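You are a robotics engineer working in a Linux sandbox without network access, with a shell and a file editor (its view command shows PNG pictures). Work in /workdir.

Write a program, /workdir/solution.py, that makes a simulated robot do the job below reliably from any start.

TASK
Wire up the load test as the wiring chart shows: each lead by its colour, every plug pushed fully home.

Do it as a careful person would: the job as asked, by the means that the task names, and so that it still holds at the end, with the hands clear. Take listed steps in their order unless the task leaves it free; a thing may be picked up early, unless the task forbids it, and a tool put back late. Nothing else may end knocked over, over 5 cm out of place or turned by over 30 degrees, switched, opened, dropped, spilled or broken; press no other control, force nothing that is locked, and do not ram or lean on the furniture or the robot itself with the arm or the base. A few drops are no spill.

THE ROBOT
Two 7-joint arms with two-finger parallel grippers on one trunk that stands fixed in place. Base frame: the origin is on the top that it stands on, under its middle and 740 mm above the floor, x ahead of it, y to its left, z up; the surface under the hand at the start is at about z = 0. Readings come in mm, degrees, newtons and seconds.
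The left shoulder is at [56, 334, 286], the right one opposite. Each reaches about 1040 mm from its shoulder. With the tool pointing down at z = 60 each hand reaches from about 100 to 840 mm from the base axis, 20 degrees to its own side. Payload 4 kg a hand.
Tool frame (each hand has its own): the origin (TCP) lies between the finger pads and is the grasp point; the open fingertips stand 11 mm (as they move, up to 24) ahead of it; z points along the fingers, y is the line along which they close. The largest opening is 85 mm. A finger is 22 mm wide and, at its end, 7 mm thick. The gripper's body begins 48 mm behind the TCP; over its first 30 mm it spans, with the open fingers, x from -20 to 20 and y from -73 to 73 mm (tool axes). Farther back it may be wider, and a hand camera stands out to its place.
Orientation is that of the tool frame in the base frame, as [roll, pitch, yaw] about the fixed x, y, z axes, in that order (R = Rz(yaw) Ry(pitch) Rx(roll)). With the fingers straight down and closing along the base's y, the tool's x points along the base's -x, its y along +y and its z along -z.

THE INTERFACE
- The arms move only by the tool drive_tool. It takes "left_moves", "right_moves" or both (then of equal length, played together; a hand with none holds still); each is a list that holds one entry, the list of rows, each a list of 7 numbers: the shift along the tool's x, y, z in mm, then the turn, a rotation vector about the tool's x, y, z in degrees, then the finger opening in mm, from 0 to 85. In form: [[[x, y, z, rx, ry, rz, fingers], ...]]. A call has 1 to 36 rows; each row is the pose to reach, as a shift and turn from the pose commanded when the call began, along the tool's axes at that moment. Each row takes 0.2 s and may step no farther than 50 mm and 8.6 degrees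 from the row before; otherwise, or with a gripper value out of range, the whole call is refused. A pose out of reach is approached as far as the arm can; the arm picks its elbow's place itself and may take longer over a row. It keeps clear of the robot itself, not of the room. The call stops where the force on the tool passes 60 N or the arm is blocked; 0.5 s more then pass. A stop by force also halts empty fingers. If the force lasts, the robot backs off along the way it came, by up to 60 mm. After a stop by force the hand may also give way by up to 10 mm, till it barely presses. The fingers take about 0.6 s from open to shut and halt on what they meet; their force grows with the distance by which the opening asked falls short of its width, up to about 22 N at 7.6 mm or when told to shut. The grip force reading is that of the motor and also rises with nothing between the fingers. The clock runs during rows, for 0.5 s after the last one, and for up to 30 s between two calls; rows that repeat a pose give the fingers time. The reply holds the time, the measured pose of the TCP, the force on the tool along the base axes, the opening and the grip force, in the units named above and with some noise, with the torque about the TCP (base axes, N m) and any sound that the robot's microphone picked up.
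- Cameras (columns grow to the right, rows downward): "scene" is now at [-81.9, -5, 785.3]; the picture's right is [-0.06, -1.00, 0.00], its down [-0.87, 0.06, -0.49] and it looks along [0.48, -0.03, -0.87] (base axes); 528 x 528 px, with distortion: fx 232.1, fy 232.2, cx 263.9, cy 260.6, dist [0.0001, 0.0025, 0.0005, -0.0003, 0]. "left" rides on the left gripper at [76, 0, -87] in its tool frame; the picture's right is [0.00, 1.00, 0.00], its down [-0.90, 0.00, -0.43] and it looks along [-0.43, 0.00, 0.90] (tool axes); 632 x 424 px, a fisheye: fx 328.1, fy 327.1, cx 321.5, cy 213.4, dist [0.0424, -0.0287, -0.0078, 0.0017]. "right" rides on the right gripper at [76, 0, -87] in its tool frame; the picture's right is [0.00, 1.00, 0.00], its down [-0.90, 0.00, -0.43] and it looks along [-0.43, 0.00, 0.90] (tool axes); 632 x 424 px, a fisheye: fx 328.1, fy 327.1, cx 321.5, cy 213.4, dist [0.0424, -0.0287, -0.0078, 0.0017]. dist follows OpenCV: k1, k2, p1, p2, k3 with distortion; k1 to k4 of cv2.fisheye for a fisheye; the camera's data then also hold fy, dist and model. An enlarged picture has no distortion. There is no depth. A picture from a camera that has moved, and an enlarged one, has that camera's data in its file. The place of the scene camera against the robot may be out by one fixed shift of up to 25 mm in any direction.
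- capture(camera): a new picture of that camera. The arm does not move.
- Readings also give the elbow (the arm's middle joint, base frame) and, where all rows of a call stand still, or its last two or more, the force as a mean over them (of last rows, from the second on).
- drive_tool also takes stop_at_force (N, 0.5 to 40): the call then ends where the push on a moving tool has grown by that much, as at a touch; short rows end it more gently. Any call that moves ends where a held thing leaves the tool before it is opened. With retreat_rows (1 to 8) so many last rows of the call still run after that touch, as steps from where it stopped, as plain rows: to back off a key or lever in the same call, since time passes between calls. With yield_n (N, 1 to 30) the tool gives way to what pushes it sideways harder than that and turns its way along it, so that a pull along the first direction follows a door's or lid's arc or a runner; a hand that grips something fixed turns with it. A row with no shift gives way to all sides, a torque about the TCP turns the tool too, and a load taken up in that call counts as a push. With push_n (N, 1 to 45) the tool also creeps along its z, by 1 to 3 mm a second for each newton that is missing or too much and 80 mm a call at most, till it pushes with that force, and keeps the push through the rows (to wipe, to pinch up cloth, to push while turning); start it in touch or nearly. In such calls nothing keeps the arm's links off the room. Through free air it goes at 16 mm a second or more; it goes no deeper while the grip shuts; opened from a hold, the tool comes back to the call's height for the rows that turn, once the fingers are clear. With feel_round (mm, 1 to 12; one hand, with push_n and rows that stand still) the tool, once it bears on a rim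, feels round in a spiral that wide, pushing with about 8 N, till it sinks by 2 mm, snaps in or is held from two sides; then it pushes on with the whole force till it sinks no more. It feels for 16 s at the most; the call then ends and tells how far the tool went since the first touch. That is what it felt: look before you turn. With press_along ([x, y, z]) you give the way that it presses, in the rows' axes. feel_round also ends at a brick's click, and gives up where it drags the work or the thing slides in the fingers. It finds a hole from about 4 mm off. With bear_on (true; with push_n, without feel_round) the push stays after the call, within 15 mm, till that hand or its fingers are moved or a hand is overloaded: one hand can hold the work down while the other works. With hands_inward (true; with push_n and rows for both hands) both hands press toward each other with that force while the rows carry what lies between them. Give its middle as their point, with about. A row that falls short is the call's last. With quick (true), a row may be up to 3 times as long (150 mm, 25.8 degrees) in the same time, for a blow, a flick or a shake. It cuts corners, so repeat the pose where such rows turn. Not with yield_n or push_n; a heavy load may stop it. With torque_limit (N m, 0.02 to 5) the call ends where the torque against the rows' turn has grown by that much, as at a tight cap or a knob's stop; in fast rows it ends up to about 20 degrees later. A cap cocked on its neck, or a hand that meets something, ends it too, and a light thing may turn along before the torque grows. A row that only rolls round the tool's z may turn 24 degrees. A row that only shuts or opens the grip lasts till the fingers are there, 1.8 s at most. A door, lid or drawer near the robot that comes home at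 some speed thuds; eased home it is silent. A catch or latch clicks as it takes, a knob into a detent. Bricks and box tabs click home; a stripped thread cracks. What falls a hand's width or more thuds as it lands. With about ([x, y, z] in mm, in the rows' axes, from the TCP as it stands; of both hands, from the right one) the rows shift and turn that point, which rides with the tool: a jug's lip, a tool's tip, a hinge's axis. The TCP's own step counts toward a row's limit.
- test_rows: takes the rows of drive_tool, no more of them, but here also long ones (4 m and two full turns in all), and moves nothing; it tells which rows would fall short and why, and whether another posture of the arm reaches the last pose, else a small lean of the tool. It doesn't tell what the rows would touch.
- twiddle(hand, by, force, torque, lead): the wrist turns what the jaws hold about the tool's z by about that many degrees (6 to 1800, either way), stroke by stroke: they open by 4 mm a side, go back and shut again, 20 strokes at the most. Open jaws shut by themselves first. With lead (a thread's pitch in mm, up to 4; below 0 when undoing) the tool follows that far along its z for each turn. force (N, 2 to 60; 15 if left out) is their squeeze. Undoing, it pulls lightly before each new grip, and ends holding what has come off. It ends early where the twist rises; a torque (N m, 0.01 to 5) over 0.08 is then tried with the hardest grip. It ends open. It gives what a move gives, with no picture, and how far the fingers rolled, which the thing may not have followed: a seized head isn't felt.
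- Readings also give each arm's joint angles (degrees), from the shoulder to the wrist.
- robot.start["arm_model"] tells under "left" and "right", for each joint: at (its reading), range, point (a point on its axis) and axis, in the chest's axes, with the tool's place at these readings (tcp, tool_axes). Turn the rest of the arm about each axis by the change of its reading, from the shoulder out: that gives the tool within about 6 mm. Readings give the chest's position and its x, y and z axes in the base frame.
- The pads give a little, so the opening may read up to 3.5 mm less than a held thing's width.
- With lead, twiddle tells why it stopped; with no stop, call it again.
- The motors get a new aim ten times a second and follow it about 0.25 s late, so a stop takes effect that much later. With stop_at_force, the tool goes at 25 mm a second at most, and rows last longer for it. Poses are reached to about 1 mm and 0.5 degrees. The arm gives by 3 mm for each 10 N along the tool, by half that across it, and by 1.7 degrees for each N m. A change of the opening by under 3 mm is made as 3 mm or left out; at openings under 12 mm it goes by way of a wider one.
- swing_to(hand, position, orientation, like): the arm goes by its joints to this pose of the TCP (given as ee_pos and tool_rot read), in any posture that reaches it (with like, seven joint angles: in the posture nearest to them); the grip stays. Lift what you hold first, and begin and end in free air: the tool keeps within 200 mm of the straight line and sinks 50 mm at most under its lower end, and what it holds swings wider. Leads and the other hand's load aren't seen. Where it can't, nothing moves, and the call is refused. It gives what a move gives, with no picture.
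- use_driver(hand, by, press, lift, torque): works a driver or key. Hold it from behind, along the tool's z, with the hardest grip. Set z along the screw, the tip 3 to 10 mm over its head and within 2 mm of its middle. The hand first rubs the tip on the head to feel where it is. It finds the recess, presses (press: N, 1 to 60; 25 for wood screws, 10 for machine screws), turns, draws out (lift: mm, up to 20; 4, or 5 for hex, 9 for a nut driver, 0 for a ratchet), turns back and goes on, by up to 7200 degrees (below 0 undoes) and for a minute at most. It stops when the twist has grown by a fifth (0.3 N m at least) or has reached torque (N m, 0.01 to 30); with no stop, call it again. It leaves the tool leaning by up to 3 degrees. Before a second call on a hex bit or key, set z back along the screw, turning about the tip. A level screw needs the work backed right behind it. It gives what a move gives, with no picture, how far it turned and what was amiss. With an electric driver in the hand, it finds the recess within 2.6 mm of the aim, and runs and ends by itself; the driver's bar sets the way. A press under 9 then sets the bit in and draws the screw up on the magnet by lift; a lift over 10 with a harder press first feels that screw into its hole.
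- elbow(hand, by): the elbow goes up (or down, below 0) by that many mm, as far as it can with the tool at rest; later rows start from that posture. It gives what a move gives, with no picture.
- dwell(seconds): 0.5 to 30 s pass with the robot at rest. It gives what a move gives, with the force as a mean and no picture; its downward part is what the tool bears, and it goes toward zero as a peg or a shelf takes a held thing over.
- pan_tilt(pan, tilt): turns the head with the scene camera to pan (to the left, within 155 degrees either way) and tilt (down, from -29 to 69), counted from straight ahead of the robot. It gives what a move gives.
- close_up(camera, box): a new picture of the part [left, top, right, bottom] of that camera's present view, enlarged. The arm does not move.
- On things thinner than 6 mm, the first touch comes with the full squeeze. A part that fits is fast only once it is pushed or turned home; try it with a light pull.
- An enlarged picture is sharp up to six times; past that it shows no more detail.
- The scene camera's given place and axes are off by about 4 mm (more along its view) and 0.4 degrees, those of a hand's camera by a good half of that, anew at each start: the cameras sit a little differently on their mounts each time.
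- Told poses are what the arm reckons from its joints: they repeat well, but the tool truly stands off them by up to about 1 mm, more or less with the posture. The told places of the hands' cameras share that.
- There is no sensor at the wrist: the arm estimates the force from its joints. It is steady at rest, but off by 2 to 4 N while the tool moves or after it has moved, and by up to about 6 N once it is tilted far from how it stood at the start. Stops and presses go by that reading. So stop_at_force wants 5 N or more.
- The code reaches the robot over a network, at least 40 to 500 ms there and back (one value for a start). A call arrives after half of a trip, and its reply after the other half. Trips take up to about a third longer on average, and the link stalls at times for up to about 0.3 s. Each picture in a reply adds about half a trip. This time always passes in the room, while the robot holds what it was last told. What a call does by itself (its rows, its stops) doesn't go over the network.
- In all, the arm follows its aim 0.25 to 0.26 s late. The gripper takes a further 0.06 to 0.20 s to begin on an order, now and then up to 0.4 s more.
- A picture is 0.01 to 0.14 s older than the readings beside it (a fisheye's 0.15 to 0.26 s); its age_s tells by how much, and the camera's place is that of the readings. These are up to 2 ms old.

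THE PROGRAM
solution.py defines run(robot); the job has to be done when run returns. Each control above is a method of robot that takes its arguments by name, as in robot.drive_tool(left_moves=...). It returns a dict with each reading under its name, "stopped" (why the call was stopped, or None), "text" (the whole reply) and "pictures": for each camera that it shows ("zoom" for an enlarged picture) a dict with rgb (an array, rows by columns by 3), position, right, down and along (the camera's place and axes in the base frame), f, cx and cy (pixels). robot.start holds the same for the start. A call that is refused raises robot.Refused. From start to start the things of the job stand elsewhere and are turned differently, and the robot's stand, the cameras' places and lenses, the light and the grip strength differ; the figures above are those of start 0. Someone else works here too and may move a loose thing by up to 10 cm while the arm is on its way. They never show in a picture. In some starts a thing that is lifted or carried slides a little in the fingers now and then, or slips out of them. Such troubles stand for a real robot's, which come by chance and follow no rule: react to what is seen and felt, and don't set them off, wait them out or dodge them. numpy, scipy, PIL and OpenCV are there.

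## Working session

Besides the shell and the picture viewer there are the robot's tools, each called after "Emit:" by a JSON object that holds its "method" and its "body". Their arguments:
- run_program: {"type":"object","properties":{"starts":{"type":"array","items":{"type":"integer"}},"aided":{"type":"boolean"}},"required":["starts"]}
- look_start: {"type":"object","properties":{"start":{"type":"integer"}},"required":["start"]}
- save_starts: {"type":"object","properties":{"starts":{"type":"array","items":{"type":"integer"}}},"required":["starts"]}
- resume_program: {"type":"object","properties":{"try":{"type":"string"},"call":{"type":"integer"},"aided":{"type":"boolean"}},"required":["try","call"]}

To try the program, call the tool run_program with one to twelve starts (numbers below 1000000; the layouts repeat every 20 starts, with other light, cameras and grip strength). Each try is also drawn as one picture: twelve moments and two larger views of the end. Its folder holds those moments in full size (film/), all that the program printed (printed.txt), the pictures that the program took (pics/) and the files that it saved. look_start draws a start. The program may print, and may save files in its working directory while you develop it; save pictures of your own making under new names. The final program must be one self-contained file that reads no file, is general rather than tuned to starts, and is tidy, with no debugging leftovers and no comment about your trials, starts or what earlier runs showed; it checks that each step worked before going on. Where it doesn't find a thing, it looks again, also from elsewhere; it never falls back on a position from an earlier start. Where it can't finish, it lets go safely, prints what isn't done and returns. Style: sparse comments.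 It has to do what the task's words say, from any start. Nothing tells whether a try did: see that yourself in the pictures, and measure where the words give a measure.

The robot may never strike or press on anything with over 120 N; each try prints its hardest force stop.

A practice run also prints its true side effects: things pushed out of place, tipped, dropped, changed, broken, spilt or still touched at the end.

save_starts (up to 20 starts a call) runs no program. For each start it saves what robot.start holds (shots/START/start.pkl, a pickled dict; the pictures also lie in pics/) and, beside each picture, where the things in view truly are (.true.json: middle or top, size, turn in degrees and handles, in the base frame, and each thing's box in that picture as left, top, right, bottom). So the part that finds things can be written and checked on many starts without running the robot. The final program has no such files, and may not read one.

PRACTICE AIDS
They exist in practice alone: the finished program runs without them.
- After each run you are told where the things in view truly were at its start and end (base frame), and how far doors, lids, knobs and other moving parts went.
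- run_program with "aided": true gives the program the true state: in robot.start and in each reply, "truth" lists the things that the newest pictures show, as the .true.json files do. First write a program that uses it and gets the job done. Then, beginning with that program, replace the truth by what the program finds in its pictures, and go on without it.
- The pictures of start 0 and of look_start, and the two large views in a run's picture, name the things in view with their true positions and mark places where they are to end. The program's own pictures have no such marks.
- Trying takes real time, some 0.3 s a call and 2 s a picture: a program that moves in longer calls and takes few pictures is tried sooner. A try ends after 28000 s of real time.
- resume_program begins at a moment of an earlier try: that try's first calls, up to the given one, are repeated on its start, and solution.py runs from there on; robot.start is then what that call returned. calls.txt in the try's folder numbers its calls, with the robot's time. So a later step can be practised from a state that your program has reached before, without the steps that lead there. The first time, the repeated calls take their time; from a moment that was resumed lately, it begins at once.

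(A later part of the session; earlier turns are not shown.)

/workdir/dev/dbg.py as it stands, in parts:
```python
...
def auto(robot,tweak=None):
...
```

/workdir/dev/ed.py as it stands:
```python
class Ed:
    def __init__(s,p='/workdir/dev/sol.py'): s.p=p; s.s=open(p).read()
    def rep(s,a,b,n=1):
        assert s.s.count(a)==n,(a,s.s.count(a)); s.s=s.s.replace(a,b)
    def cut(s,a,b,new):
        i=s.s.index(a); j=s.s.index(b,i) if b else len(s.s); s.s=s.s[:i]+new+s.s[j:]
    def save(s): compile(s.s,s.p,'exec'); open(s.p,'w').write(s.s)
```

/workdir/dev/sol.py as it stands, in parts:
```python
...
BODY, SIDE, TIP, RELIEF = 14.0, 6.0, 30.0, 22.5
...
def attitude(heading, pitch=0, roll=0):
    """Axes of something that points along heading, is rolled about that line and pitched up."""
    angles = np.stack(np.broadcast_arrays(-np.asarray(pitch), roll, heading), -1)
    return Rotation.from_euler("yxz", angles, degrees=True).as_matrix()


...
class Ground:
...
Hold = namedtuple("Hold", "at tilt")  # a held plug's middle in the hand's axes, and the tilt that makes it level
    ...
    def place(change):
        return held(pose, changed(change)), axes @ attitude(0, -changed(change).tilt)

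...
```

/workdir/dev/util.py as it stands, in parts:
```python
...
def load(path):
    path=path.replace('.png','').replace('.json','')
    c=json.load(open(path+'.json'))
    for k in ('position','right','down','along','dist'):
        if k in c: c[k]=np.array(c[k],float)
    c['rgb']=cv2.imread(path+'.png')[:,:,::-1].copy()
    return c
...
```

```bash
cd /workdir; cat > /tmp/e3.py <<'E'
import sys; sys.path.insert(0,'/workdir/dev')
from ed import Ed
e=Ed()
e.rep('''            if not (seen and 3 < seen.tilt < 36 and -4 < seen.at[0] < 13):
                break
            hold = seen
''','''            if not (seen and -1 < seen.tilt < 36 and -4 < seen.at[0] < 13):
                break
            hold = leaning(seen, max(seen.tilt, 7))  # keeps the gripper's body off the unit
''')
e.rep('''def lying_hold(view''','''def leaning(hold, tilt):
    """The hold with another tilt and the pin's tip in the same place."""
    return Hold(hold.at + TIP * (attitude(0, -hold.tilt) - attitude(0, -tilt))[:, 0], tilt)


def lying_hold(view''')
e.save()
E
python /tmp/e3.py; cat > solution.py <<'E'
import sys; sys.path.insert(0,'/workdir/dev')
import dbg
def run(robot): dbg.auto(robot)
E
```

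```text
(no output)
```

Emit:
{"method": "run_program", "body": {"starts": [100,101,106,107,108,117,118,119,109,114,104,105], "aided": true}}

```text
start 100: the program ran to its end; ended at 683 s after 281 calls; force stops 0; side effects: none; picture: runs/019_start100/film.png
truly, at the start (base frame, mm): red test lead middle [301.0, 82.0, 3.0]; red plug middle [312.0, 297.0, 6.0], turned 144.0 degrees; red plug middle [299.0, -133.0, 6.0], turned -93.0 degrees; black test lead middle [175.0, 86.0, 3.0]; black plug middle [143.0, 297.0, 6.0], turned -158.0 degrees; black plug middle [229.0, -122.0, 6.0], turned -49.0 degrees; yellow test lead middle [161.0, -71.0, 2.0]; yellow plug middle [119.0, 139.0, 6.0], turned -148.0 degrees; yellow plug middle [207.0, -279.0, 6.0], turned -84.0 degrees; green test lead middle [310.0, 12.0, 2.0]; green plug middle [326.0, 226.0, 6.0], turned 62.0 degrees; green plug middle [292.0, -201.0, 6.0], turned -161.0 degrees; blue test lead middle [207.0, 27.0, 3.0]; blue plug middle [264.0, 233.0, 6.0], turned 45.0 degrees; blue plug middle [143.0, -178.0, 6.0], turned -108.0 degrees; bench supply middle [423.0, 285.0, 58.0], turned -90.0 degrees
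truly, at the end (base frame, mm): red test lead middle [246.0, 240.0, 16.0]; red plug middle [358.0, 310.0, 36.0], turned -75.0 degrees; red plug middle [358.0, 175.0, 36.0], turned -90.0 degrees; black test lead middle [245.0, 204.0, 17.0]; black plug middle [358.0, 133.0, 36.0], turned -12.0 degrees; black plug middle [357.0, 262.0, 36.0], turned 122.0 degrees; yellow test lead middle [247.0, 20.0, 16.0]; yellow plug middle [358.0, -54.0, 36.0], turned -64.0 degrees; yellow plug middle [358.0, 73.0, 36.0], turned -166.0 degrees; green test lead middle [255.0, -129.0, 14.0]; green plug middle [358.0, -102.0, 36.0], turned -90.0 degrees; green plug middle [358.0, -211.0, 36.0], turned 90.0 degrees; blue test lead middle [277.0, -112.0, 20.0]; blue plug middle [358.0, 31.0, 36.0], turned 71.0 degrees; blue plug middle [358.0, -259.0, 36.0], turned 128.0 degrees; bench supply middle [423.0, 285.0, 58.0], turned -90.0 degrees
All ten plugs are home.

start 101: the program ran to its end; ended at 956 s after 321 calls; force stops 1, the hardest at 262 N; side effects: none; picture: runs/019_start101/film.png
truly, at the start (base frame, mm): red test lead middle [336.0, 74.0, 2.0]; red plug middle [338.0, 289.0, 6.0], turned 75.0 degrees; red plug middle [333.0, -141.0, 6.0], turned 49.0 degrees; black test lead middle [245.0, 101.0, 2.0]; black plug middle [262.0, 315.0, 6.0], turned 119.0 degrees; black plug middle [232.0, -114.0, 6.0], turned 64.0 degrees; yellow test lead middle [165.0, 15.0, 2.0]; yellow plug middle [148.0, 229.0, 6.0], turned 144.0 degrees; yellow plug middle [183.0, -199.0, 6.0], turned 122.0 degrees; green test lead middle [302.0, 3.0, 3.0]; green plug middle [315.0, 217.0, 6.0], turned 77.0 degrees; green plug middle [298.0, -211.0, 6.0],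 turned 85.0 degrees; blue test lead middle [301.0, -82.0, 2.0]; blue plug middle [259.0, 128.0, 6.0], turned -94.0 degrees; blue plug middle [337.0, -294.0, 6.0], turned -41.0 degrees; bench supply middle [423.0, 285.0, 58.0], turned -90.0 degrees
truly, at the end (base frame, mm): red test lead middle [248.0, 230.0, 15.0]; red plug middle [358.0, 175.0, 36.0], turned -76.0 degrees; red plug middle [357.0, 308.0, 36.0], turned 94.0 degrees; black test lead middle [246.0, 205.0, 20.0]; black plug middle [358.0, 133.0, 36.0], turned 90.0 degrees; black plug middle [358.0, 260.0, 36.0], turned -148.0 degrees; yellow test lead middle [247.0, 17.0, 15.0]; yellow plug middle [358.0, 73.0, 36.0], turned 5.0 degrees; yellow plug middle [358.0, -53.0, 36.0], turned 161.0 degrees; green test lead middle [248.0, -159.0, 27.0]; green plug middle [358.0, -101.0, 36.0], turned 83.0 degrees; green plug middle [358.0, -212.0, 36.0], turned -90.0 degrees; blue test lead middle [281.0, -125.0, 21.0]; blue plug middle [358.0, -260.0, 36.0], turned 78.0 degrees; blue plug middle [358.0, 31.0, 36.0], turned 102.0 degrees; bench supply middle [424.0, 285.0, 58.0], turned -90.0 degrees
All ten plugs are home.

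start 106: the program ran to its end; ended at 837 s after 310 calls; force stops 0; side effects: none; picture: runs/019_start106/film.png
truly, at the start (base frame, mm): red test lead middle [291.0, 73.0, 2.0]; red plug middle [287.0, 288.0, 6.0], turned 88.0 degrees; red plug middle [297.0, -142.0, 6.0], turned 80.0 degrees; black test lead middle [254.0, -54.0, 2.0]; black plug middle [222.0, 158.0, 6.0], turned 119.0 degrees; black plug middle [285.0, -267.0, 6.0], turned 88.0 degrees; yellow test lead middle [156.0, 42.0, 2.0]; yellow plug middle [195.0, 254.0, 6.0], turned 129.0 degrees; yellow plug middle [118.0, -169.0, 6.0], turned 107.0 degrees; green test lead middle [326.0, -50.0, 2.0]; green plug middle [331.0, 164.0, 6.0], turned 49.0 degrees; green plug middle [322.0, -265.0, 6.0], turned 89.0 degrees; blue test lead middle [281.0, -144.0, 2.0]; blue plug middle [242.0, 68.0, 6.0], turned 111.0 degrees; blue plug middle [326.0, -354.0, 6.0], turned 94.0 degrees; dummy load middle [423.0, -285.0, 55.0], turned -90.0 degrees
truly, at the end (base frame, mm): red test lead middle [251.0, 173.0, 20.0]; red plug middle [358.0, 260.0, 36.0], turned -71.0 degrees; red plug middle [358.0, 125.0, 36.0], turned -88.0 degrees; black test lead middle [245.0, 156.0, 24.0]; black plug middle [358.0, 83.0, 36.0], turned -90.0 degrees; black plug middle [357.0, 212.0, 36.0], turned -78.0 degrees; yellow test lead middle [246.0, -31.0, 17.0]; yellow plug middle [358.0, -103.0, 36.0], turned 90.0 degrees; yellow plug middle [358.0, 23.0, 36.0], turned 162.0 degrees; green test lead middle [248.0, -218.0, 14.0]; green plug middle [357.0, -261.0, 36.0], turned 117.0 degrees; green plug middle [358.0, -151.0, 36.0], turned -166.0 degrees; blue test lead middle [276.0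, -164.0, 13.0]; blue plug middle [358.0, -19.0, 36.0], turned 66.0 degrees; blue plug middle [358.0, -309.0, 36.0], turned -115.0 degrees; dummy load middle [424.0, -285.0, 55.0], turned -90.0 degrees
All ten plugs are home.

start 107: the program ran to its end; ended at 1000 s after 384 calls; force stops 0; side effects: none; picture: runs/019_start107/film.png
truly, at the start (base frame, mm): red test lead middle [286.0, 23.0, 2.0]; red plug middle [274.0, 237.0, 6.0], turned 79.0 degrees; red plug middle [298.0, -192.0, 6.0], turned 52.0 degrees; black test lead middle [175.0, -21.0, 2.0]; black plug middle [143.0, 191.0, 6.0], turned 114.0 degrees; black plug middle [206.0, -234.0, 6.0], turned 73.0 degrees; yellow test lead middle [237.0, -210.0, 4.0]; yellow plug middle [198.0, -9.0, 6.0], turned -99.0 degrees; yellow plug middle [296.0, -410.0, 6.0], turned 3.0 degrees; green test lead middle [327.0, -118.0, 2.0]; green plug middle [315.0, 96.0, 6.0], turned 53.0 degrees; green plug middle [340.0, -333.0, 6.0], turned 93.0 degrees; blue test lead middle [244.0, -140.0, 2.0]; blue plug middle [252.0, 75.0, 6.0], turned 106.0 degrees; blue plug middle [234.0, -355.0, 6.0], turned 60.0 degrees; dummy load middle [423.0, -335.0, 55.0], turned -90.0 degrees
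truly, at the end (base frame, mm): red test lead middle [250.0, 139.0, 29.0]; red plug middle [357.0, 208.0, 36.0], turned 38.0 degrees; red plug middle [356.0, 74.0, 36.0], turned 107.0 degrees; black test lead middle [245.0, 105.0, 16.0]; black plug middle [356.0, 32.0, 36.0], turned 41.0 degrees; black plug middle [357.0, 160.0, 36.0], turned 101.0 degrees; yellow test lead middle [247.0, -103.0, 19.0]; yellow plug middle [358.0, -153.0, 36.0], turned 90.0 degrees; yellow plug middle [357.0, -28.0, 36.0], turned 105.0 degrees; green test lead middle [250.0, -235.0, 15.0]; green plug middle [358.0, -201.0, 36.0], turned 79.0 degrees; green plug middle [357.0, -311.0, 36.0], turned -129.0 degrees; blue test lead middle [271.0, -212.0, 24.0]; blue plug middle [358.0, -359.0, 36.0], turned -87.0 degrees; blue plug middle [358.0, -70.0, 36.0], turned 102.0 degrees; dummy load middle [424.0, -335.0, 55.0], turned -90.0 degrees
All ten plugs are home.

start 108: the program ran to its end; ended at 766 s after 293 calls; force stops 0; side effects: none; picture: runs/019_start108/film.png
truly, at the start (base frame, mm): red test lead middle [235.0, 158.0, 3.0]; red plug middle [223.0, 373.0, 6.0], turned 60.0 degrees; red plug middle [244.0, -57.0, 6.0], turned -81.0 degrees; black test lead middle [126.0, 115.0, 3.0]; black plug middle [125.0, 330.0, 6.0], turned 154.0 degrees; black plug middle [140.0, -99.0, 6.0], turned -54.0 degrees; yellow test lead middle [121.0, -25.0, 2.0]; yellow plug middle [145.0, 188.0, 6.0], turned 133.0 degrees; yellow plug middle [93.0, -238.0, 6.0], turned -162.0 degrees; green test lead middle [268.0, -1.0, 2.0]; green plug middle [259.0, 213.0, 6.0], turned 66.0 degrees; green plug middle [281.0, -216.0, 6.0], turned 94.0 degrees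; blue test lead middle [239.0, 80.0, 2.0]; blue plug middle [258.0, 292.0, 6.0], turned -69.0 degrees; blue plug middle [223.0, -134.0, 6.0], turned -67.0 degrees; bench supply middle [373.0, 335.0, 58.0], turned -90.0 degrees
truly, at the end (base frame, mm): red test lead middle [196.0, 292.0, 24.0]; red plug middle [308.0, 225.0, 36.0], turned 66.0 degrees; red plug middle [306.0, 358.0, 36.0], turned -93.0 degrees; black test lead middle [195.0, 248.0, 14.0]; black plug middle [308.0, 183.0, 36.0], turned 77.0 degrees; black plug middle [307.0, 310.0, 36.0], turned -106.0 degrees; yellow test lead middle [197.0, 55.0, 15.0]; yellow plug middle [308.0, -3.0, 36.0], turned -33.0 degrees; yellow plug middle [308.0, 123.0, 36.0], turned -16.0 degrees; green test lead middle [224.0, -151.0, 21.0]; green plug middle [307.0, -162.0, 36.0], turned -90.0 degrees; green plug middle [308.0, -51.0, 36.0], turned -141.0 degrees; blue test lead middle [225.0, -67.0, 15.0]; blue plug middle [308.0, -209.0, 36.0], turned -89.0 degrees; blue plug middle [308.0, 81.0, 36.0], turned -158.0 degrees; bench supply middle [373.0, 334.0, 58.0], turned -90.0 degrees
All ten plugs are home.

start 117: the program ran to its end; ended at 2322 s after 958 calls; force stops 0; side effects: rig meter tipped; rig meter was pushed out of place; picture: runs/019_start117/film.png
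truly, at the start (base frame, mm): red test lead middle [253.0, 11.0, 2.0]; red plug middle [251.0, 226.0, 6.0], turned 76.0 degrees; red plug middle [254.0, -204.0, 6.0], turned 49.0 degrees; black test lead middle [166.0, 18.0, 3.0]; black plug middle [154.0, 232.0, 6.0], turned 133.0 degrees; black plug middle [177.0, -197.0, 6.0], turned -72.0 degrees; yellow test lead middle [71.0, 47.0, 2.0]; yellow plug middle [9.0, 253.0, 6.0], turned 157.0 degrees; yellow plug middle [133.0, -159.0, 6.0], turned 134.0 degrees; green test lead middle [269.0, -115.0, 2.0]; green plug middle [278.0, 100.0, 6.0], turned 47.0 degrees; green plug middle [260.0, -330.0, 6.0], turned 88.0 degrees; blue test lead middle [174.0, -93.0, 2.0]; blue plug middle [197.0, 119.0, 6.0], turned 177.0 degrees; blue plug middle [135.0, -303.0, 6.0], turned 21.0 degrees; dummy load middle [373.0, -285.0, 55.0], turned -90.0 degrees
truly, at the end (base frame, mm): red test lead middle [199.0, 182.0, 12.0]; red plug middle [307.0, 259.0, 36.0], turned 3.0 degrees; red plug middle [307.0, 127.0, 36.0], turned 153.0 degrees; black test lead middle [194.0, 154.0, 14.0]; black plug middle [306.0, 85.0, 36.0], turned -37.0 degrees; black plug middle [307.0, 211.0, 36.0], turned 160.0 degrees; yellow test lead middle [244.0, 133.0, 38.0]; yellow plug middle [193.0, 76.0, 6.0], turned -122.0 degrees; yellow plug middle [196.0, 127.0, 8.0], turned 73.0 degrees; green test lead middle [163.0, -159.0, 10.0]; green plug middle [302.0, -258.0, 36.0], turned -91.0 degrees; green plug middle [204.0, -128.0, 9.0], turned 55.0 degrees; blue test lead middle [217.0, -157.0, 17.0]; blue plug middle [301.0, -306.0, 36.0], turned 86.0 degrees; blue plug middle [304.0, -17.0, 36.0], turned 132.0 degrees
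Not done: the yellow lead is not in the board; the yellow lead is not in the ammeter; the green lead is not in the ammeter.

start 118: the program ran to its end; ended at 746 s after 286 calls; force stops 0; side effects: none; picture: runs/019_start118/film.png
truly, at the start (base frame, mm): red test lead middle [330.0, 64.0, 2.0]; red plug middle [331.0, 272.0, 6.0], turned 154.0 degrees; red plug middle [292.0, -145.0, 6.0], turned 70.0 degrees; black test lead middle [180.0, 88.0, 2.0]; black plug middle [158.0, 302.0, 6.0], turned 107.0 degrees; black plug middle [206.0, -125.0, 6.0], turned 89.0 degrees; yellow test lead middle [135.0, 28.0, 2.0]; yellow plug middle [106.0, 241.0, 6.0], turned 147.0 degrees; yellow plug middle [164.0, -185.0, 6.0], turned 125.0 degrees; green test lead middle [338.0, -31.0, 3.0]; green plug middle [298.0, 175.0, 6.0], turned -44.0 degrees; green plug middle [335.0, -244.0, 6.0], turned 116.0 degrees; blue test lead middle [202.0, 14.0, 2.0]; blue plug middle [173.0, 227.0, 6.0], turned 148.0 degrees; blue plug middle [231.0, -199.0, 6.0], turned 39.0 degrees; bench supply middle [423.0, 285.0, 58.0], turned -90.0 degrees
truly, at the end (base frame, mm): red test lead middle [247.0, 237.0, 14.0]; red plug middle [358.0, 175.0, 36.0], turned -78.0 degrees; red plug middle [358.0, 310.0, 36.0], turned 142.0 degrees; black test lead middle [246.0, 201.0, 17.0]; black plug middle [358.0, 133.0, 36.0], turned 90.0 degrees; black plug middle [357.0, 262.0, 36.0], turned 33.0 degrees; yellow test lead middle [248.0, 22.0, 15.0]; yellow plug middle [358.0, -53.0, 36.0], turned 90.0 degrees; yellow plug middle [358.0, 73.0, 36.0], turned 109.0 degrees; green test lead middle [244.0, -148.0, 18.0]; green plug middle [357.0, -212.0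, 36.0], turned 90.0 degrees; green plug middle [358.0, -101.0, 36.0], turned 90.0 degrees; blue test lead middle [272.0, -112.0, 22.0]; blue plug middle [357.0, -260.0, 36.0], turned 90.0 degrees; blue plug middle [358.0, 31.0, 36.0], turned 115.0 degrees; bench supply middle [424.0, 285.0, 58.0], turned -90.0 degrees
All ten plugs are home.

start 119: the program ran to its end; ended at 868 s after 334 calls; force stops 0; side effects: none; picture: runs/019_start119/film.png
truly, at the start (base frame, mm): red test lead middle [285.0, 2.0, 2.0]; red plug middle [277.0, 217.0, 6.0], turned 77.0 degrees; red plug middle [293.0, -213.0, 6.0], turned 51.0 degrees; black test lead middle [337.0, -30.0, 2.0]; black plug middle [334.0, 184.0, 6.0], turned 131.0 degrees; black plug middle [339.0, -246.0, 6.0], turned 48.0 degrees; yellow test lead middle [156.0, -160.0, 2.0]; yellow plug middle [180.0, 54.0, 6.0], turned 132.0 degrees; yellow plug middle [134.0, -374.0, 6.0], turned 109.0 degrees; green test lead middle [327.0, -123.0, 2.0]; green plug middle [322.0, 92.0, 6.0], turned 25.0 degrees; green plug middle [334.0, -338.0, 6.0], turned 116.0 degrees; blue test lead middle [218.0, -70.0, 2.0]; blue plug middle [189.0, 144.0, 6.0], turned 121.0 degrees; blue plug middle [245.0, -283.0, 6.0], turned 62.0 degrees; dummy load middle [423.0, -335.0, 55.0], turned -90.0 degrees
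truly, at the end (base frame, mm): red test lead middle [250.0, 124.0, 16.0]; red plug middle [358.0, 75.0, 36.0], turned -25.0 degrees; red plug middle [356.0, 209.0, 36.0], turned 112.0 degrees; black test lead middle [251.0, 88.0, 14.0]; black plug middle [358.0, 33.0, 36.0], turned 90.0 degrees; black plug middle [355.0, 161.0, 36.0], turned 93.0 degrees; yellow test lead middle [245.0, -90.0, 19.0]; yellow plug middle [357.0, -153.0, 36.0], turned 78.0 degrees; yellow plug middle [358.0, -27.0, 36.0], turned -167.0 degrees; green test lead middle [252.0, -230.0, 17.0]; green plug middle [357.0, -201.0, 36.0], turned 42.0 degrees; green plug middle [357.0, -311.0, 36.0], turned 91.0 degrees; blue test lead middle [270.0, -211.0, 25.0]; blue plug middle [357.0, -359.0, 36.0], turned 90.0 degrees; blue plug middle [358.0, -69.0, 36.0], turned 102.0 degrees; dummy load middle [424.0, -335.0, 55.0], turned -90.0 degrees
All ten plugs are home.

start 109: the program ran to its end; ended at 1233 s after 479 calls; force stops 0; side effects: none; picture: runs/019_start109/film.png
truly, at the start (base frame, mm): red test lead middle [251.0, 77.0, 2.0]; red plug middle [256.0, 292.0, 6.0], turned 74.0 degrees; red plug middle [245.0, -138.0, 6.0], turned 48.0 degrees; black test lead middle [147.0, 28.0, 2.0]; black plug middle [143.0, 242.0, 6.0], turned -159.0 degrees; black plug middle [152.0, -187.0, 6.0], turned 44.0 degrees; yellow test lead middle [136.0, 50.0, 3.0]; yellow plug middle [184.0, 257.0, 6.0], turned 154.0 degrees; yellow plug middle [107.0, -157.0, 6.0], turned -146.0 degrees; green test lead middle [271.0, -68.0, 2.0]; green plug middle [273.0, 147.0, 6.0], turned 49.0 degrees; green plug middle [269.0, -283.0, 6.0], turned 90.0 degrees; blue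 test lead middle [189.0, -79.0, 2.0]; blue plug middle [191.0, 136.0, 6.0], turned 161.0 degrees; blue plug middle [186.0, -294.0, 6.0], turned 33.0 degrees; dummy load middle [354.0, -288.0, 55.0], turned -87.0 degrees
truly, at the end (base frame, mm): red test lead middle [195.0, 186.0, 18.0]; red plug middle [307.0, 259.0, 36.0], turned -75.0 degrees; red plug middle [308.0, 125.0, 36.0], turned -84.0 degrees; black test lead middle [195.0, 146.0, 17.0]; black plug middle [308.0, 83.0, 36.0], turned 42.0 degrees; black plug middle [307.0, 211.0, 36.0], turned 105.0 degrees; yellow test lead middle [194.0, -42.0, 15.0]; yellow plug middle [308.0, 23.0, 36.0], turned -90.0 degrees; yellow plug middle [303.0, -103.0, 36.0], turned 94.0 degrees; green test lead middle [198.0, -228.0, 20.0]; green plug middle [303.0, -151.0, 36.0], turned 71.0 degrees; green plug middle [308.0, -258.0, 36.0], turned 90.0 degrees; blue test lead middle [225.0, -171.0, 23.0]; blue plug middle [307.0, -306.0, 36.0], turned 91.0 degrees; blue plug middle [307.0, -19.0, 36.0], turned 94.0 degrees
All ten plugs are home.

start 114: the program ran to its end; ended at 807 s after 317 calls; force stops 0; side effects: none; picture: runs/019_start114/film.png
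truly, at the start (base frame, mm): red test lead middle [292.0, -21.0, 3.0]; red plug middle [316.0, 192.0, 6.0], turned 127.0 degrees; red plug middle [255.0, -233.0, 6.0], turned -103.0 degrees; black test lead middle [178.0, -2.0, 2.0]; black plug middle [183.0, 212.0, 6.0], turned 149.0 degrees; black plug middle [173.0, -217.0, 6.0], turned 57.0 degrees; yellow test lead middle [181.0, -127.0, 3.0]; yellow plug middle [161.0, 86.0, 6.0], turned 147.0 degrees; yellow plug middle [200.0, -341.0, 6.0], turned -5.0 degrees; green test lead middle [336.0, -134.0, 2.0]; green plug middle [339.0, 80.0, 6.0], turned 49.0 degrees; green plug middle [334.0, -350.0, 6.0], turned 89.0 degrees; blue test lead middle [274.0, -196.0, 2.0]; blue plug middle [256.0, 16.0, 6.0], turned -129.0 degrees; blue plug middle [296.0, -409.0, 6.0], turned -132.0 degrees; dummy load middle [423.0, -335.0, 55.0], turned -90.0 degrees
truly, at the end (base frame, mm): red test lead middle [246.0, 136.0, 16.0]; red plug middle [358.0, 75.0, 36.0], turned 79.0 degrees; red plug middle [356.0, 210.0, 36.0], turned 90.0 degrees; black test lead middle [253.0, 115.0, 23.0]; black plug middle [358.0, 33.0, 36.0], turned 78.0 degrees; black plug middle [356.0, 162.0, 36.0], turned -95.0 degrees; yellow test lead middle [246.0, -87.0, 16.0]; yellow plug middle [358.0, -27.0, 36.0], turned 58.0 degrees; yellow plug middle [358.0, -153.0, 36.0], turned 126.0 degrees; green test lead middle [248.0, -237.0, 13.0]; green plug middle [358.0, -201.0, 36.0], turned -52.0 degrees; green plug middle [357.0, -311.0, 36.0], turned 172.0 degrees; blue test lead middle [272.0, -212.0, 21.0]; blue plug middle [357.0, -359.0, 36.0], turned 90.0 degrees; blue plug middle [358.0, -69.0, 36.0], turned 112.0 degrees;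 dummy load middle [423.0, -335.0, 55.0], turned -90.0 degrees
All ten plugs are home.

start 104: the program ran to its end; ended at 1728 s after 782 calls; force stops 0; side effects: none; picture: runs/019_start104/film.png
truly, at the start (base frame, mm): red test lead middle [304.0, 104.0, 3.0]; red plug middle [283.0, 318.0, 6.0], turned 58.0 degrees; red plug middle [347.0, -106.0, 6.0], turned -56.0 degrees; black test lead middle [208.0, 91.0, 2.0]; black plug middle [209.0, 306.0, 6.0], turned 110.0 degrees; black plug middle [202.0, -124.0, 6.0], turned 86.0 degrees; yellow test lead middle [177.0, -30.0, 2.0]; yellow plug middle [166.0, 184.0, 6.0], turned 119.0 degrees; yellow plug middle [168.0, -245.0, 6.0], turned 93.0 degrees; green test lead middle [320.0, 12.0, 2.0]; green plug middle [335.0, 225.0, 6.0], turned 35.0 degrees; green plug middle [301.0, -201.0, 6.0], turned 141.0 degrees; blue test lead middle [257.0, -90.0, 2.0]; blue plug middle [273.0, 124.0, 6.0], turned 107.0 degrees; blue plug middle [240.0, -305.0, 6.0], turned 50.0 degrees; bench supply middle [423.0, 285.0, 58.0], turned -90.0 degrees
truly, at the end (base frame, mm): red test lead middle [250.0, 223.0, 13.0]; red plug middle [357.0, 309.0, 36.0], turned -29.0 degrees; red plug middle [358.0, 175.0, 36.0], turned -90.0 degrees; black test lead middle [246.0, 205.0, 15.0]; black plug middle [358.0, 133.0, 36.0], turned 40.0 degrees; black plug middle [357.0, 261.0, 36.0], turned 84.0 degrees; yellow test lead middle [247.0, 20.0, 15.0]; yellow plug middle [358.0, 73.0, 36.0], turned 81.0 degrees; yellow plug middle [358.0, -53.0, 36.0], turned -96.0 degrees; green test lead middle [212.0, -142.0, 25.0]; green plug middle [249.0, -82.0, 10.0], turned 78.0 degrees; green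 plug middle [357.0, -211.0, 36.0], turned 91.0 degrees; blue test lead middle [274.0, -116.0, 15.0]; blue plug middle [358.0, 31.0, 36.0], turned -68.0 degrees; blue plug middle [358.0, -259.0, 36.0], turned -107.0 degrees; bench supply middle [423.0, 285.0, 58.0], turned -90.0 degrees
Not done: the green lead is not in the ammeter.

start 105: the program ran to its end; ended at 807 s after 303 calls; force stops 0; side effects: none; picture: runs/019_start105/film.png
truly, at the start (base frame, mm): red test lead middle [260.0, 137.0, 2.0]; red plug middle [240.0, 351.0, 6.0], turned 79.0 degrees; red plug middle [280.0, -77.0, 6.0], turned 54.0 degrees; black test lead middle [195.0, 97.0, 3.0]; black plug middle [205.0, 308.0, 6.0], turned 176.0 degrees; black plug middle [171.0, -110.0, 6.0], turned -100.0 degrees; yellow test lead middle [193.0, -89.0, 2.0]; yellow plug middle [168.0, 124.0, 6.0], turned 114.0 degrees; yellow plug middle [215.0, -302.0, 6.0], turned 127.0 degrees; green test lead middle [314.0, 59.0, 2.0]; green plug middle [312.0, 274.0, 6.0], turned 51.0 degrees; green plug middle [318.0, -156.0, 6.0], turned 91.0 degrees; blue test lead middle [207.0, -26.0, 3.0]; blue plug middle [248.0, 184.0, 6.0], turned 167.0 degrees; blue plug middle [168.0, -237.0, 6.0], turned 31.0 degrees; dummy load middle [423.0, -235.0, 55.0], turned -90.0 degrees
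truly, at the end (base frame, mm): red test lead middle [251.0, 225.0, 16.0]; red plug middle [358.0, 175.0, 36.0], turned 90.0 degrees; red plug middle [357.0, 310.0, 36.0], turned 112.0 degrees; black test lead middle [246.0, 204.0, 27.0]; black plug middle [358.0, 133.0, 36.0], turned 90.0 degrees; black plug middle [357.0, 262.0, 36.0], turned 87.0 degrees; yellow test lead middle [247.0, 23.0, 15.0]; yellow plug middle [356.0, -52.0, 36.0], turned 81.0 degrees; yellow plug middle [358.0, 73.0, 36.0], turned -105.0 degrees; green test lead middle [246.0, -151.0, 13.0]; green plug middle [358.0, -211.0, 36.0], turned 84.0 degrees; green plug middle [356.0, -100.0, 36.0], turned 90.0 degrees; blue test lead middle [274.0, -118.0, 20.0]; blue plug middle [358.0, -259.0, 36.0], turned -89.0 degrees; blue plug middle [358.0, 31.0, 36.0], turned -139.0 degrees; bench supply middle [424.0, 285.0, 58.0], turned -90.0 degrees
All ten plugs are home.
```

```bash
cd /workdir; grep -n -B3 -A1 "stops so far: 1" runs/019_start101/moves.txt | head -6 | cut -c1-520; python dev/brief.py runs/019_start101 | cut -c1-160
```

```text
141-208 624 drive r [181.5 -167.3 97.3] F[1.0 0.20 0.00] g24.3 q[ 44  23 -25 133  23  44   1] el[ 182 -219  672]  
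142-210 627 drive r [183.6 -178.5 54.4] F[0.10 -1.0 0.20] g24.3 q[ 47  30 -20 138  31  33  -4] el[ 206 -179  650]  
143-211 629 drive r [183.4 -186.0 30.6] F[0.90 0.20 -0.50] g24.3 q[ 51  34 -14 140  37  26 -10] el[ 211 -149  635] {'stop_at_force': 10} 
144:212 630 drive r [197.4 -178.9 59.7] F[0.60 -0.50 -0.60] g0.0 q[ 52  28 -16 139  36  32  -9] el[ 185 -179  658]  ['heard: thud', 'stops so far: 1, the hardest at 262 N', 'stopped in row 1 (right hand): the force on the tool passed its limit at 262 N (the readings are from after the stop); the commanded pose is now the measured one']
145:213 632 drive r [197.4 -178.8 59.6] F[0.50 -0.80 -0.20] g24.0 q[ 52  28 -16 139  36  32  -9] el[ 183 -178  658]  ['stops so far: 1, the hardest at 262 N']
146:214 634 drive r [191.9 -165.6 200.4] F[0.60 -0.60 -0.20] g24.0 q[ 42   6 -26 125  15  62  14] el[  96 -305  704]  ['stops so far: 1, the hardest at 262 N']
== 019_start101

026 SWEEP left red [340 -96 26 0 30 0] 255
037 l blu(332,-282,-60) [30 24 2.5 0.5]>5H ly5 t4 24+
061 l blu(162,-122,-36) [10 11 2.5 0.5]>9 t3 24:2 28+ loa(0.99 0 -4 0)
084 l gre(309,192,60) [-10 17 2.5 0.5]>7H t3 24+ loa(0.99 0 -4 0)
108 l gre(158,-156,12) [0 11 2.5 0.5]>8 ly6 t2 24+
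130 r bla(262,311,84) [-20 24 2.5 0.5]>1H ly3/0.00/0.22 FAILED
144 r red(268,-140,-84) [0 11 2.5 4.2]>0H slide90 t8 24:4 28+
169 r red(182,94,-48) [0 11 2.5 0.5]>2 t5 24+
192 r bla(245,-112,-84) [0 17 2.5 0.5]>1H slide90 ly3/0.17/0.94 FAILED
206 r yel(182,-197,-90) [0 17 2.5 4.2]>4H g0.00 FAILED
218 l yel(149,223,96) [0 24 2.5 0.5]>4H t6 24+
242 r yel(158,-99,-48) [-20 11 2.5 0.5]>6 ly3 t4 24+
265 HAUL right black [247 -71 24 -90 0 0] [137 120 38 0 0 0] g2.9
276 r bla(176,116,18) [0 11 2.5 0.5]>1H ly5 t6 24+
299 r bla(165,2,-72) [0 11 2.5 4.2]>3 t5 24+
real 1923.6
165 502 drive r [369.2 308.6 185.1] F[-0.20 -1.0 -0.50] g24.0 q[ 63  65 -28  21  34  92 107] el[237   9 460]  ['right hand out of reach, approached as far as th
```

```bash
cd /workdir; python dev/brief.py runs/019_start104 | cut -c1-130; python dev/brief.py runs/019_start117 | sed -E 's/ (sup|boa|amm|loa)\([^)]*\)//g' | cut -c1-110 | head -50
```

```text
== 019_start104
026 l blu(274,120,84) [0 11 2.5 4.2]>5H t5 24+
049 l blu(161,-132,-30) [0 11 2.5 0.5]>9 t2 24+
071 r red(285,313,90) [-30 17 2.5 0.5]>0H ly5 t6 24+
096 r red(181,86,-42) [0 17 2.5 0.5]>2 ly6 t3 24:3 28+
119 r gre(301,-193,-90) [30 17 2.5 0.5]>8H ly4 t3 24+
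143 l gre(170,-72,36) [0 11 2.5 0.5]>7 ring [-0.41 -7.5 -0.75] 0.12 FAILED
163 l gre(249,-92,-12) [0 17 2.5 0.5]>7 ring [-0.28 -5.0 6.8] 0.08 FAILED
183 l gre(246,-80,-6) [-20 17 2.5 0.5]>7 ring [-0.29 -5.2 7.2] 0.09 FAILED
204 l gre(245,-81,-6) [20 17 2.5 0.5]>7 c3.8 ly4 ring [0.25 4.5 4.8] 0.08 FAILED
225 HAUL left green [166 -82 24 20 0 0] [178 -160 38 0 0 0] g2.9
236 l gre(240,-141,-18) [0 11 2.5 0.5]>7 h(1,0,10)/0.59 ring [-0.50 -9.0 9.0] 0.24 FAILED
260 l gre(249,-80,-6) [0 17 2.5 0.5]>7 c5.7 ring [-0.25 -4.5 7.8] 0.10 FAILED
280 HAUL left green [143 -100 24 50 0 0] [228 -110 38 0 0 0] g2.9
291 l gre(292,-78,78) [0 11 2.5 0.5]>7 ring [-0.47 -8.5 9.8] 0.21 FAILED
311 l gre(271,-76,-6) [-20 11 2.5 4.2]>7 c4.3 g16.3 FAILED
324 HAUL right green [230 -51 24 -60 0 0] [198 -10 38 0 0 0] g1.6
335 l gre(246,4,42) [0 11 2.5 0.5]>7 h(1,1,27)/0.44 FAILED
353 l gre(250,-81,-6) [0 17 2.5 0.5]>7 c9.7 ly-4 h(3,4,38)/0.45 FAILED
375 HAUL left green [198 -172 24 140 0 0] [228 -110 38 0 0 0] g1.9 hooked122
387 r gre(262,-70,-66) [-40 11 2.5 0.5]>7 c9.5 not FAILED
396 r bla(225,-116,-78) [0 11 2.5 0.5]>1H t4 24+
419 r bla(185,-2,-66) [0 11 2.5 4.2]>3 blocked8 FAILED
430 r bla(173,-9,-66) [-20 11 2.5 4.2]>3 ly16 h(-2,-1,-20)/1.1 FAILED
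454 r bla(243,131,0) [0 11 2.5 0.5]>3 ly7 t5 24+
476 l gre(266,-7,0) [-20 17 6 4.2]>7 c3.5 h(1,1,11)/0.65 ring [-0.29 -5.2 6.8] 0.10 FAILED
497 l gre(243,-79,-6) [-20 11 2.5 0.5]>7 c10.7 h(1,1,10)/0.63 ring [-0.50 -9.0 8.5] 0.20 FAILED
518 l yel(173,177,90) [-10 17 2.5 0.5]>4H t4 24+
542 l yel(157,-101,-18) [10 11 2.5 0.5]>6 blocked4 FAILED
553 l yel(158,-103,-36) [-30 11 2.5 4.2]>6 c3.4 ly10 t8 24:6 28+
582 l gre(240,-87,-30) [20 11 2.5 0.5]>7 c10.5 h(1,1,10)/0.63 ring [-0.47 -8.5 9.8] 0.26 FAILED
603 HAUL left green [204 -71 24 -20 0 0] [158 -120 38 0 0 0] g1.6
614 l gre(199,-114,6) [0 11 2.5 0.5]>7 h(2,1,13)/0.63 ring [-0.47 -8.5 9.2] 0.24 FAILED
634 HAUL left green [178 -64 24 -10 0 0] [158 -120 38 0 0 0] g1.9
645 l gre(224,-108,12) [0 11 2.5 0.5]>7 h(1,1,13)/0.63 ring [-0.47 -8.5 9.8] 0.18 FAILED
665 l gre(251,-81,-6) [40 11 2.5 4.2]>7 c16.3 h(2,1,15)/0.62 ring [-0.30 -5.5 7.0] 0.09 FAILED
686 HAUL left green [157 -155 24 -40 0 0] [228 -170 38 0 0 0] g2.9
697 l gre(233,-103,24) [-20 11 2.5 0.5]>7 c5.0 ring [-0.47 -8.5 9.8] 0.22 FAILED
718 HAUL left green [226 -133 24 150 0 0] [138 -180 38 0 0 0] g0.00
728 l gre(251,-90,-30) [20 17 2.5 0.5]>7 c19.3 ly-14 ly14 h(2,2,15)/0.44 ring [-0.51 -9.2 8.8] 0.21 FAILED
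759 l gre(248,-80,-12) [0 17 2.5 0.5]>7 c19.7 ly-14 ly14 ly-14 FAILED
real 3160.1
== 019_start117

028 SEAT ammeter [319 321] 7
039 SEAT ammeter [320 322] 7
050 SEAT ammeter [320 322] 7
061 SWEEP left green [277 -91 26 0 30 0] 192
072 l gre(274,83,54) [-10 24 2.5 0.5]>8H t3 24+ ck8=0.06 inspect
098 l gre(183,-92,24) [0 11 2.5 4.2]>7 ly4 h(-2,-0,-8)/0.95 ring [-0.90 7.2 10.8] 0.13 FAILED ck8=0.06 inspect
121 l gre(197,-126,0) [0 24 2.5 0.5]>7 ring [-0.59 4.7 5.5] 0.07 FAILED ck8=0.06 inspect
144 l gre(194,-126,6) [-20 11 2.5 4.2]>7 ring [-0.53 4.2 7.0] 0.07 FAILED ck8=0.07 inspect
168 l gre(199,-126,6) [20 11 2.5 4.2]>7 c4.3 ly3 ring [-0.53 4.2 5.8] 0.07 FAILED ck8=0.07 inspect
192 l gre(198,-125,6) [0 17 2.5 0.5]>7 c6.0 ring [-0.90 7.2 10.8] 0.08 FAILED ck8=0.07 inspect search
225 HAUL left green [101 -149 24 40 0 0] [179 -150 38 0 0 0] g1.9 ck8=0.06 inspect
239 l gre(264,-129,-18) [0 11 2.5 0.5]>7 g12.4 ring [-0.97 7.7 10.2] 0.11 FAILED ck8=0.07 inspect
262 l gre(201,-126,-6) [20 24 2.5 0.5]>7 c8.0 ly3 ring [0.78 -6.2 5.2] 0.07 FAILED ck8=0.07 inspect search
296 HAUL left green [151 -120 24 -10 0 0] [109 -70 38 0 0 0] g1.9 ck8=0.07 inspect
310 l gre(156,-63,-6) [30 11 2.5 0.5]>7 ring [-0.97 7.7 9.8] 0.14 FAILED ck8=0.07 inspect
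334 r red(252,208,78) [-20 11 2.5 0.5]>0H t8 24+ ck8=0.07 inspect
361 r red(150,28,-48) [-20 11 2.5 0.5]>2 t6 24+ ck8=0.07 inspect
387 l gre(175,-63,18) [-10 17 2.5 0.5]>7 ring [-0.50 4.0 6.0] 0.07 FAILED ck8=0.07 inspect
410 l gre(194,-127,-6) [-20 11 2.5 4.2]>7 c9.8 ring [0.65 -5.2 6.0] 0.07 FAILED ck8=0.07 inspect
434 l blu(200,120,90) [-10 11 2.5 0.5]>9H t5 24:3 28+ ck8=0.13 inspect ck9=0.04 inspect
464 l blu(177,-91,30) [0 11 2.5 4.2]>5 g12.4 t11 18:10 f5 24:4 28+ ck8=0.15 inspect ck9=0.04 inspect
495 l yel(136,-156,-72) [10 11 2.5 0.5]>6H t11 18:9 24:8 28:-4 34:-4 38:-4 FAILED ck8=0.13 inspect ck9=0.05 in
530 l gre(176,40,36) [20 11 2.5 0.5]>7 ring [-0.90 7.2 10.0] 0.08 FAILED ck8=0.12 inspect ck9=0.05 inspect
557 l yel(287,-106,0) [10 11 6 0.5]>6H not FAILED ck8=0.13 inspect ck9=0.05 inspect
572 l yel(287,-106,0) [10 11 6 0.5]>6H c3.1 not FAILED ck8=0.13 inspect ck9=0.05 inspect
587 HAUL left green [139 -96 24 -20 0 0] [99 -150 38 0 0 0] g4.0 ck8=0.14 inspect ck9=0.03 inspect
604 l gre(169,-129,24) [0 11 2.5 4.2]>7 ly-5/0.37/0.36 FAILED ck8=0.13 inspect ck9=0.04 inspect
623 l yel(246,-135,0) [10 11 2.5 0.5]>6H t13 f9 24:-18 28:-36 FAILED ck8=0.10 inspect ck9=0.05 inspect
657 l gre(202,-21,54) [0 17 2.5 0.5]>7 c6.2 g12.4 ly4 h(-1,-3,4)/-0.21 FAILED ck8=0.11 inspect ck9=0.05 inspec
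681 l yel(262,-163,42) [-10 11 2.5 0.5]>6H h(1,1,11)/0.78 t8 24:7 28:-0 34:-3 38:-4 FAILED ck8=0.13 inspect ck
715 r gre(228,-101,-78) [0 11 2.5 4.2]>7 ly-3 ring [-1.8 12.6 -2.5] 0.09 FAILED ck8=0.14 inspect ck9=0.06 insp
745 SWEEP left yellow [265 -98 26 0 30 0] 180 ck8=0.14 inspect ck9=0.05 inspect
762 r bla(227,-171,-60) [-10 11 2.5 0.5]>1H t5 24+ ck8=0.13 inspect ck9=0.05 inspect
791 r bla(166,-46,-42) [-20 11 2.5 0.5]>3 t6 24+ ck8=0.00 inspect ck9=0.00 inspect
820 l gre(250,-114,-60) [20 11 2.5 4.2]>7 blocked9 FAILED ck8=0.13 inspect ck9=0.05 inspect
837 l gre(252,-120,-54) [20 17 2.5 0.5]>7 c4.7 ring [0.82 -5.7 5.5] 0.07 FAILED ck8=0.14 inspect ck9=0.05 insp
864 SWEEP left yellow [273 -93 26 0 30 0] 188 ck8=0.14 inspect ck9=0.05 inspect search
891 r yel(127,132,24) [0 11 2.5 0.5]>6H hooked513 FAILED ck8=0.15 inspect ck9=0.05 inspect
913 HAUL left green [156 -185 24 -30 0 0] [100 -191 38 -45 0 0] g2.9 hooked100 ck8=0.00 inspect ck9=0.00 inspe
931 r gre(196,-129,-24) [-40 11 2.5 0.5]>7 c11.3 ly5 ring [-0.32 2.2 -12.2] 0.18 FAILED ck8=0.00 inspect ck9=0
real 4078.9
```

```bash
cd /workdir; head -8 runs/019_start117/log.txt | cut -c1-250; awk '$1>=28 && $1<=38' runs/019_start117/moves.txt | cut -c1-200; head -5 runs/019_start104/log.txt | cut -c1-250; awk '$1>=150 && $1<=160' runs/019_start104/log.txt | cut -c1-200; grep -n "zoom\|close_up" runs/019_start104/calls.txt | sed -n '40,50p' | cut -c1-150; ls runs/019_start104/pics | grep png | sed -n '44,62p' | tr '\n' ' '
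```

```text
004 lens left [-0.10 1.6 3.1] [0.00 -0.00 0.05]
009 lens right [-9.7 -1.9 20.2] [nan nan nan]
011 lens right [0.71 3.0 3.7] [0.00 -0.00 -0.15]
018 pairs [[328.7 -114.4 328.7 -163.5] [328.2 -275.9 328.2 -325.4] [329.5 119.5 329.2 76.5] [330.0 257.3 329.8 207.9] [329.2 15.1 329.0 -28.2]]
024 sockets [5.2 10.9 -27.6] 5 [318.7 258.9 318.9 210.8 318.8 124.7 318.8 82.7 319.1 22.9 319.1 -19.2 319.5 -103.6 321.7 -120.9 318.0 -261.8 317.8 -309.5]
028 SEAT ammeter [319.5 321.7] 7.2
039 unit ammeter 0.99 0.00 (1 0)
039 SEAT ammeter [320.5 322.7] 7.2
029 76 swing l [265.6 -112.9 210.1] F[0.90 -1.6 -0.50] g30.4 q[ 75  27 -11  98  42  60  70] el[113 142 658]  
030 78 drive l [265.9 -112.2 209.6] F[0.90 -2.1 0.00] g0.0 q[ 75  27 -11  98  41  59  71] el[114 144 660]  
031 84 drive l [281.4 -112.2 71.7] F[-0.50 -1.8 -0.10] g0.0 q[ 77  41  -5 105  54  42  54] el[125  60 603] {'stop_at_force': 10} 
032 89 drive l [298.5 -113.1 72.8] F[-0.50 -1.1 0.10] g0.0 q[ 73  41  -7 104  53  41  59] el[144  67 604] {'stop_at_force': 40} ["stopped in row 22 (left hand): the force on the tool changed by as muc
033 90 drive l [278.2 -113.0 97.1] F[0.10 -2.1 0.50] g0.0 q[ 74  38  -8 104  50  45  60] el[134  82 617]  
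034 92 drive l [278.2 -113.0 97.0] F[0.10 -2.2 0.40] g24.0 q[ 74  38  -8 104  50  45  60] el[134  82 617]  
035 93 drive l [254.6 -112.7 200.3] F[0.50 -1.8 -0.50] g24.0 q[ 73  28 -14  99  42  59  70] el[121 143 658]  
036 98 swing l [419.9 395.2 492.3] F[1.3 -2.0 -0.60] g24.0 q[ 15 -12  10  90  17  75 150] el[-26 359 697]  
004 lens left [0.91 0.25 1.0] [0.00 -0.00 -0.00]
009 lens right [-0.91 -0.26 -3.0] [0.00 0.00 -0.05]
016 pairs [[370.9 56.6 370.6 13.9] [370.8 -71.4 370.5 -120.4] [371.2 296.2 371.2 247.7] [371.2 160.4 370.9 117.5] [370.5 -232.8 370.2 -281.7]]
022 sockets [8.3 18.3 -19.2] 5 [367.3 307.6 367.5 259.6 368.0 173.9 368.0 131.9 368.3 72.1 368.3 29.9 368.7 -54.6 367.1 -85.0 365.4 -211.4 365.4 -259.4]
026 plugs ((red [346.0 -101.0] 282.0 0.91) (red [285.0 313.0] 90.0 0.88) (yel [169.0 180.0] 96.0 0.98) (yel [168.8 -239.0] 264.0 0.96) (gre [301.0 -194.0] 270.0 0.92) (gre [336.0 222.0] 90.0 0.84) (blu [274.0 120.0] 84.0 0.95) (blu [240.0 -298.0] 264
150 lying 0.25 0.00 1.0
150    err [0.09 0.33 0.00] pitch 0 0
153 hold [0.40 -0.35 1.4] 0.72
153    err [-0.59 0.12 -0.62] pitch 7 5
155 ring 7 [-0.41 -7.5 -0.75] 0.12
157 FAILED
127:127 313.1 s close_up
131:131 342.8 s close_up
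133:133 345.3 s close_up
141:141 360.4 s close_up
142:142 360.6 s close_up
143:143 360.8 s close_up
146:146 374.2 s close_up
150:150 379.5 s close_up
153:153 386.2 s close_up
155:155 388.5 s close_up
161:161 399.7 s close_up
152_zoom.png 157_zoom.png 159_zoom.png 168_zoom.png 169_zoom.png 170_zoom.png 174_zoom.png 178_zoom.png 181_zoom.png 183_zoom.png 190_zoom.png 191_zoom.png 192_zoom.png 196_zoom.png 200_zoom.png 203_zoom.png 205_zoom.png 212_zoom.png 213_zoom.png 
```

```bash
cd /workdir; awk '$1>=510 && $1<=521' runs/019_start117/moves.txt | sed -E 's/q\[[^]]*\] el\[[^]]*\]//' | cut -c1-230; awk '$1>=638 && $1<=648' runs/019_start117/moves.txt | sed -E 's/q\[[^]]*\] el\[[^]]*\]//' | cut -c1-230; grep "unit amm" runs/019_start117/log.txt | awk '{printf "%s:%s,%s,%s%s ", $1,$4,$5,$6,$7}' | cut -c1-900; python - <<'E'
import pickle,glob
last=None
for f in sorted(glob.glob('/workdir/runs/019_start117/k*.pkl')):
    k=pickle.load(open(f,'rb')); a=[(t['centre'],t['yaw'],t['tilt']) for t in k['truth'] if 'ammeter' in t['name']]
    if a and a!=last: print(f[-8:],a); last=a
E
```

```text
510 1245 drive l [274.3 -109.3 57.9] F[0.40 -0.10 0.50] g12.0   
511 1246 drive l [277.0 -108.4 57.3] F[0.30 -0.30 -0.20] g12.0   
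512 1249 drive l [289.8 -106.9 56.7] F[-2.0 -2.4 0.40] g12.0  {'stop_at_force': 11} ["stopped in row 12 (left hand): the force on the tool changed by as much as was asked; the commanded pose now lies on the row's line, as far alon
513 1251 drive l [292.3 -106.7 56.8] F[-2.8 -1.1 -0.70] g12.0  {'stop_at_force': 18} ["stopped in row 10 (left hand): the force on the tool changed by as much as was asked; the commanded pose now lies on the row's line, as far alo
514 1254 drive l [293.1 -106.3 57.1] F[-2.7 -0.20 0.20] g12.0  {'stop_at_force': 24} ["stopped in row 11 (left hand): the force on the tool changed by as much as was asked; the commanded pose now lies on the row's line, as far alo
515 1259 drive l [305.7 -104.5 55.5] F[-28.5 0.50 3.7] g12.0  {'push_n': 28} 
516 1261 drive l [305.2 -104.4 55.5] F[-1.7 1.4 0.80] g12.0   
517 1262 drive l [305.5 -104.5 55.5] F[-2.3 0.70 1.2] g12.0  {'stop_at_force': 34} ["stopped in row 4 (left hand): the force on the tool changed by as much as was asked; the commanded pose now lies on the row's line, as far along 
518 1267 drive l [306.2 -104.6 55.3] F[-40.2 4.3 8.2] g12.0  {'push_n': 38} 
519 1268 drive l [306.1 -101.6 53.9] F[-39.8 8.2 7.1] g22.8   
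520 1270 drive l [327.1 -101.7 201.7] F[-0.10 -0.90 0.90] g24.0   
521 1273 swing l [419.5 395.1 492.0] F[0.20 -2.1 -1.0] g24.0   
638 1544 drive l [231.2 -133.9 56.0] F[-0.20 -1.5 -0.50] g12.0   
639 1545 drive l [234.4 -131.8 54.8] F[-0.10 -1.5 1.1] g12.0   
640 1548 drive l [244.7 -129.0 56.3] F[-2.2 0.00 2.1] g12.0  {'stop_at_force': 11} ["stopped in row 12 (left hand): the force on the tool changed by as much as was asked; the commanded pose now lies on the row's line, as far along
641 1556 drive l [248.8 -123.9 57.4] F[-0.30 -2.2 0.50] g12.0  {'push_n': 9, 'feel_round': 5} ['the left tool went since the first touch: [4.0, 5.0, 1.0]', 'stopped in row 5 (left hand): it sank and bears again, or is held from tw
642 1561 drive l [274.2 -114.2 56.3] F[-10.4 -1.3 0.00] g12.0  {'stop_at_force': 24} 
643 1562 drive l [274.2 -114.1 56.4] F[-1.0 -1.3 0.50] g12.0   
644 1566 drive l [292.2 -109.3 55.4] F[-26.1 -7.8 -0.60] g12.0  {'push_n': 28} 
645 1569 drive l [292.5 -109.2 55.5] F[0.30 -0.80 0.80] g0.0   
646 1570 drive l [292.5 -109.2 55.5] F[0.30 -0.90 0.80] g24.0   
647 1572 drive l [301.8 -104.2 201.6] F[0.60 -1.8 0.70] g24.0   
648 1576 swing l [419.8 395.5 492.6] F[0.00 -2.5 1.2] g24.0   
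039:0.99,0.00,(10) 050:0.99,0.00,(10) 061:0.99,0.00,(10) 072:0.99,0.00,(10) 095:0.99,0.00,(10) 118:0.99,0.00,(10) 141:0.99,0.00,(10) 165:0.99,0.00,(10) 189:0.99,0.00,(10) 212:0.99,0.00,(10) 236:0.99,0.00,(10) 259:0.99,0.00,(10) 283:0.99,0.00,(10) 307:0.99,0.00,(10) 331:0.99,0.00,(10) 358:0.99,0.00,(10) 384:0.99,0.00,(10) 407:0.99,0.00,(10) 431:0.99,0.00,(10) 458:0.99,0.00,(10) 489:0.99,0.00,(10) 524:0.99,0.00,(-16-2) 551:0.99,0.00,(-16-2) 566:0.99,0.00,(-16-2) 581:0.99,0.00,(-16-2) 598:0.93,10.0,(-410) 617:0.93,10.0,(-410) 651:0.97,-1.0,(11) 675:0.97,-1.0,(11) 709:0.97,1.0,(-40) 739:0.97,1.0,(-40) 756:0.97,1.0,(-40) 785:0.97,1.0,(-40) 814:0.97,1.0,(-40) 831:0.97,1.0,(-40) 858:0.97,1.0,(-40) 875:0.97,1.0,(-40) 907:0.44,-5.0,(3517) 925:0.44,-5.0,(3517) 952:0.44,-5.0,(3517) 
k105.pkl [([374.0, -127.0, 50.0], -90.0, 0)]
k541.pkl [([357.0, -129.0, 50.0], -90.0, 0)]
k611.pkl [([334.0, -133.0, 50.0], -80.0, 0)]
k667.pkl [([374.0, -126.0, 50.0], -90.0, 0)]
k722.pkl [([369.0, -126.0, 50.0], -90.0, 0)]
k939.pkl [([377.0, -109.0, 68.0], -91.0, 68)]
```

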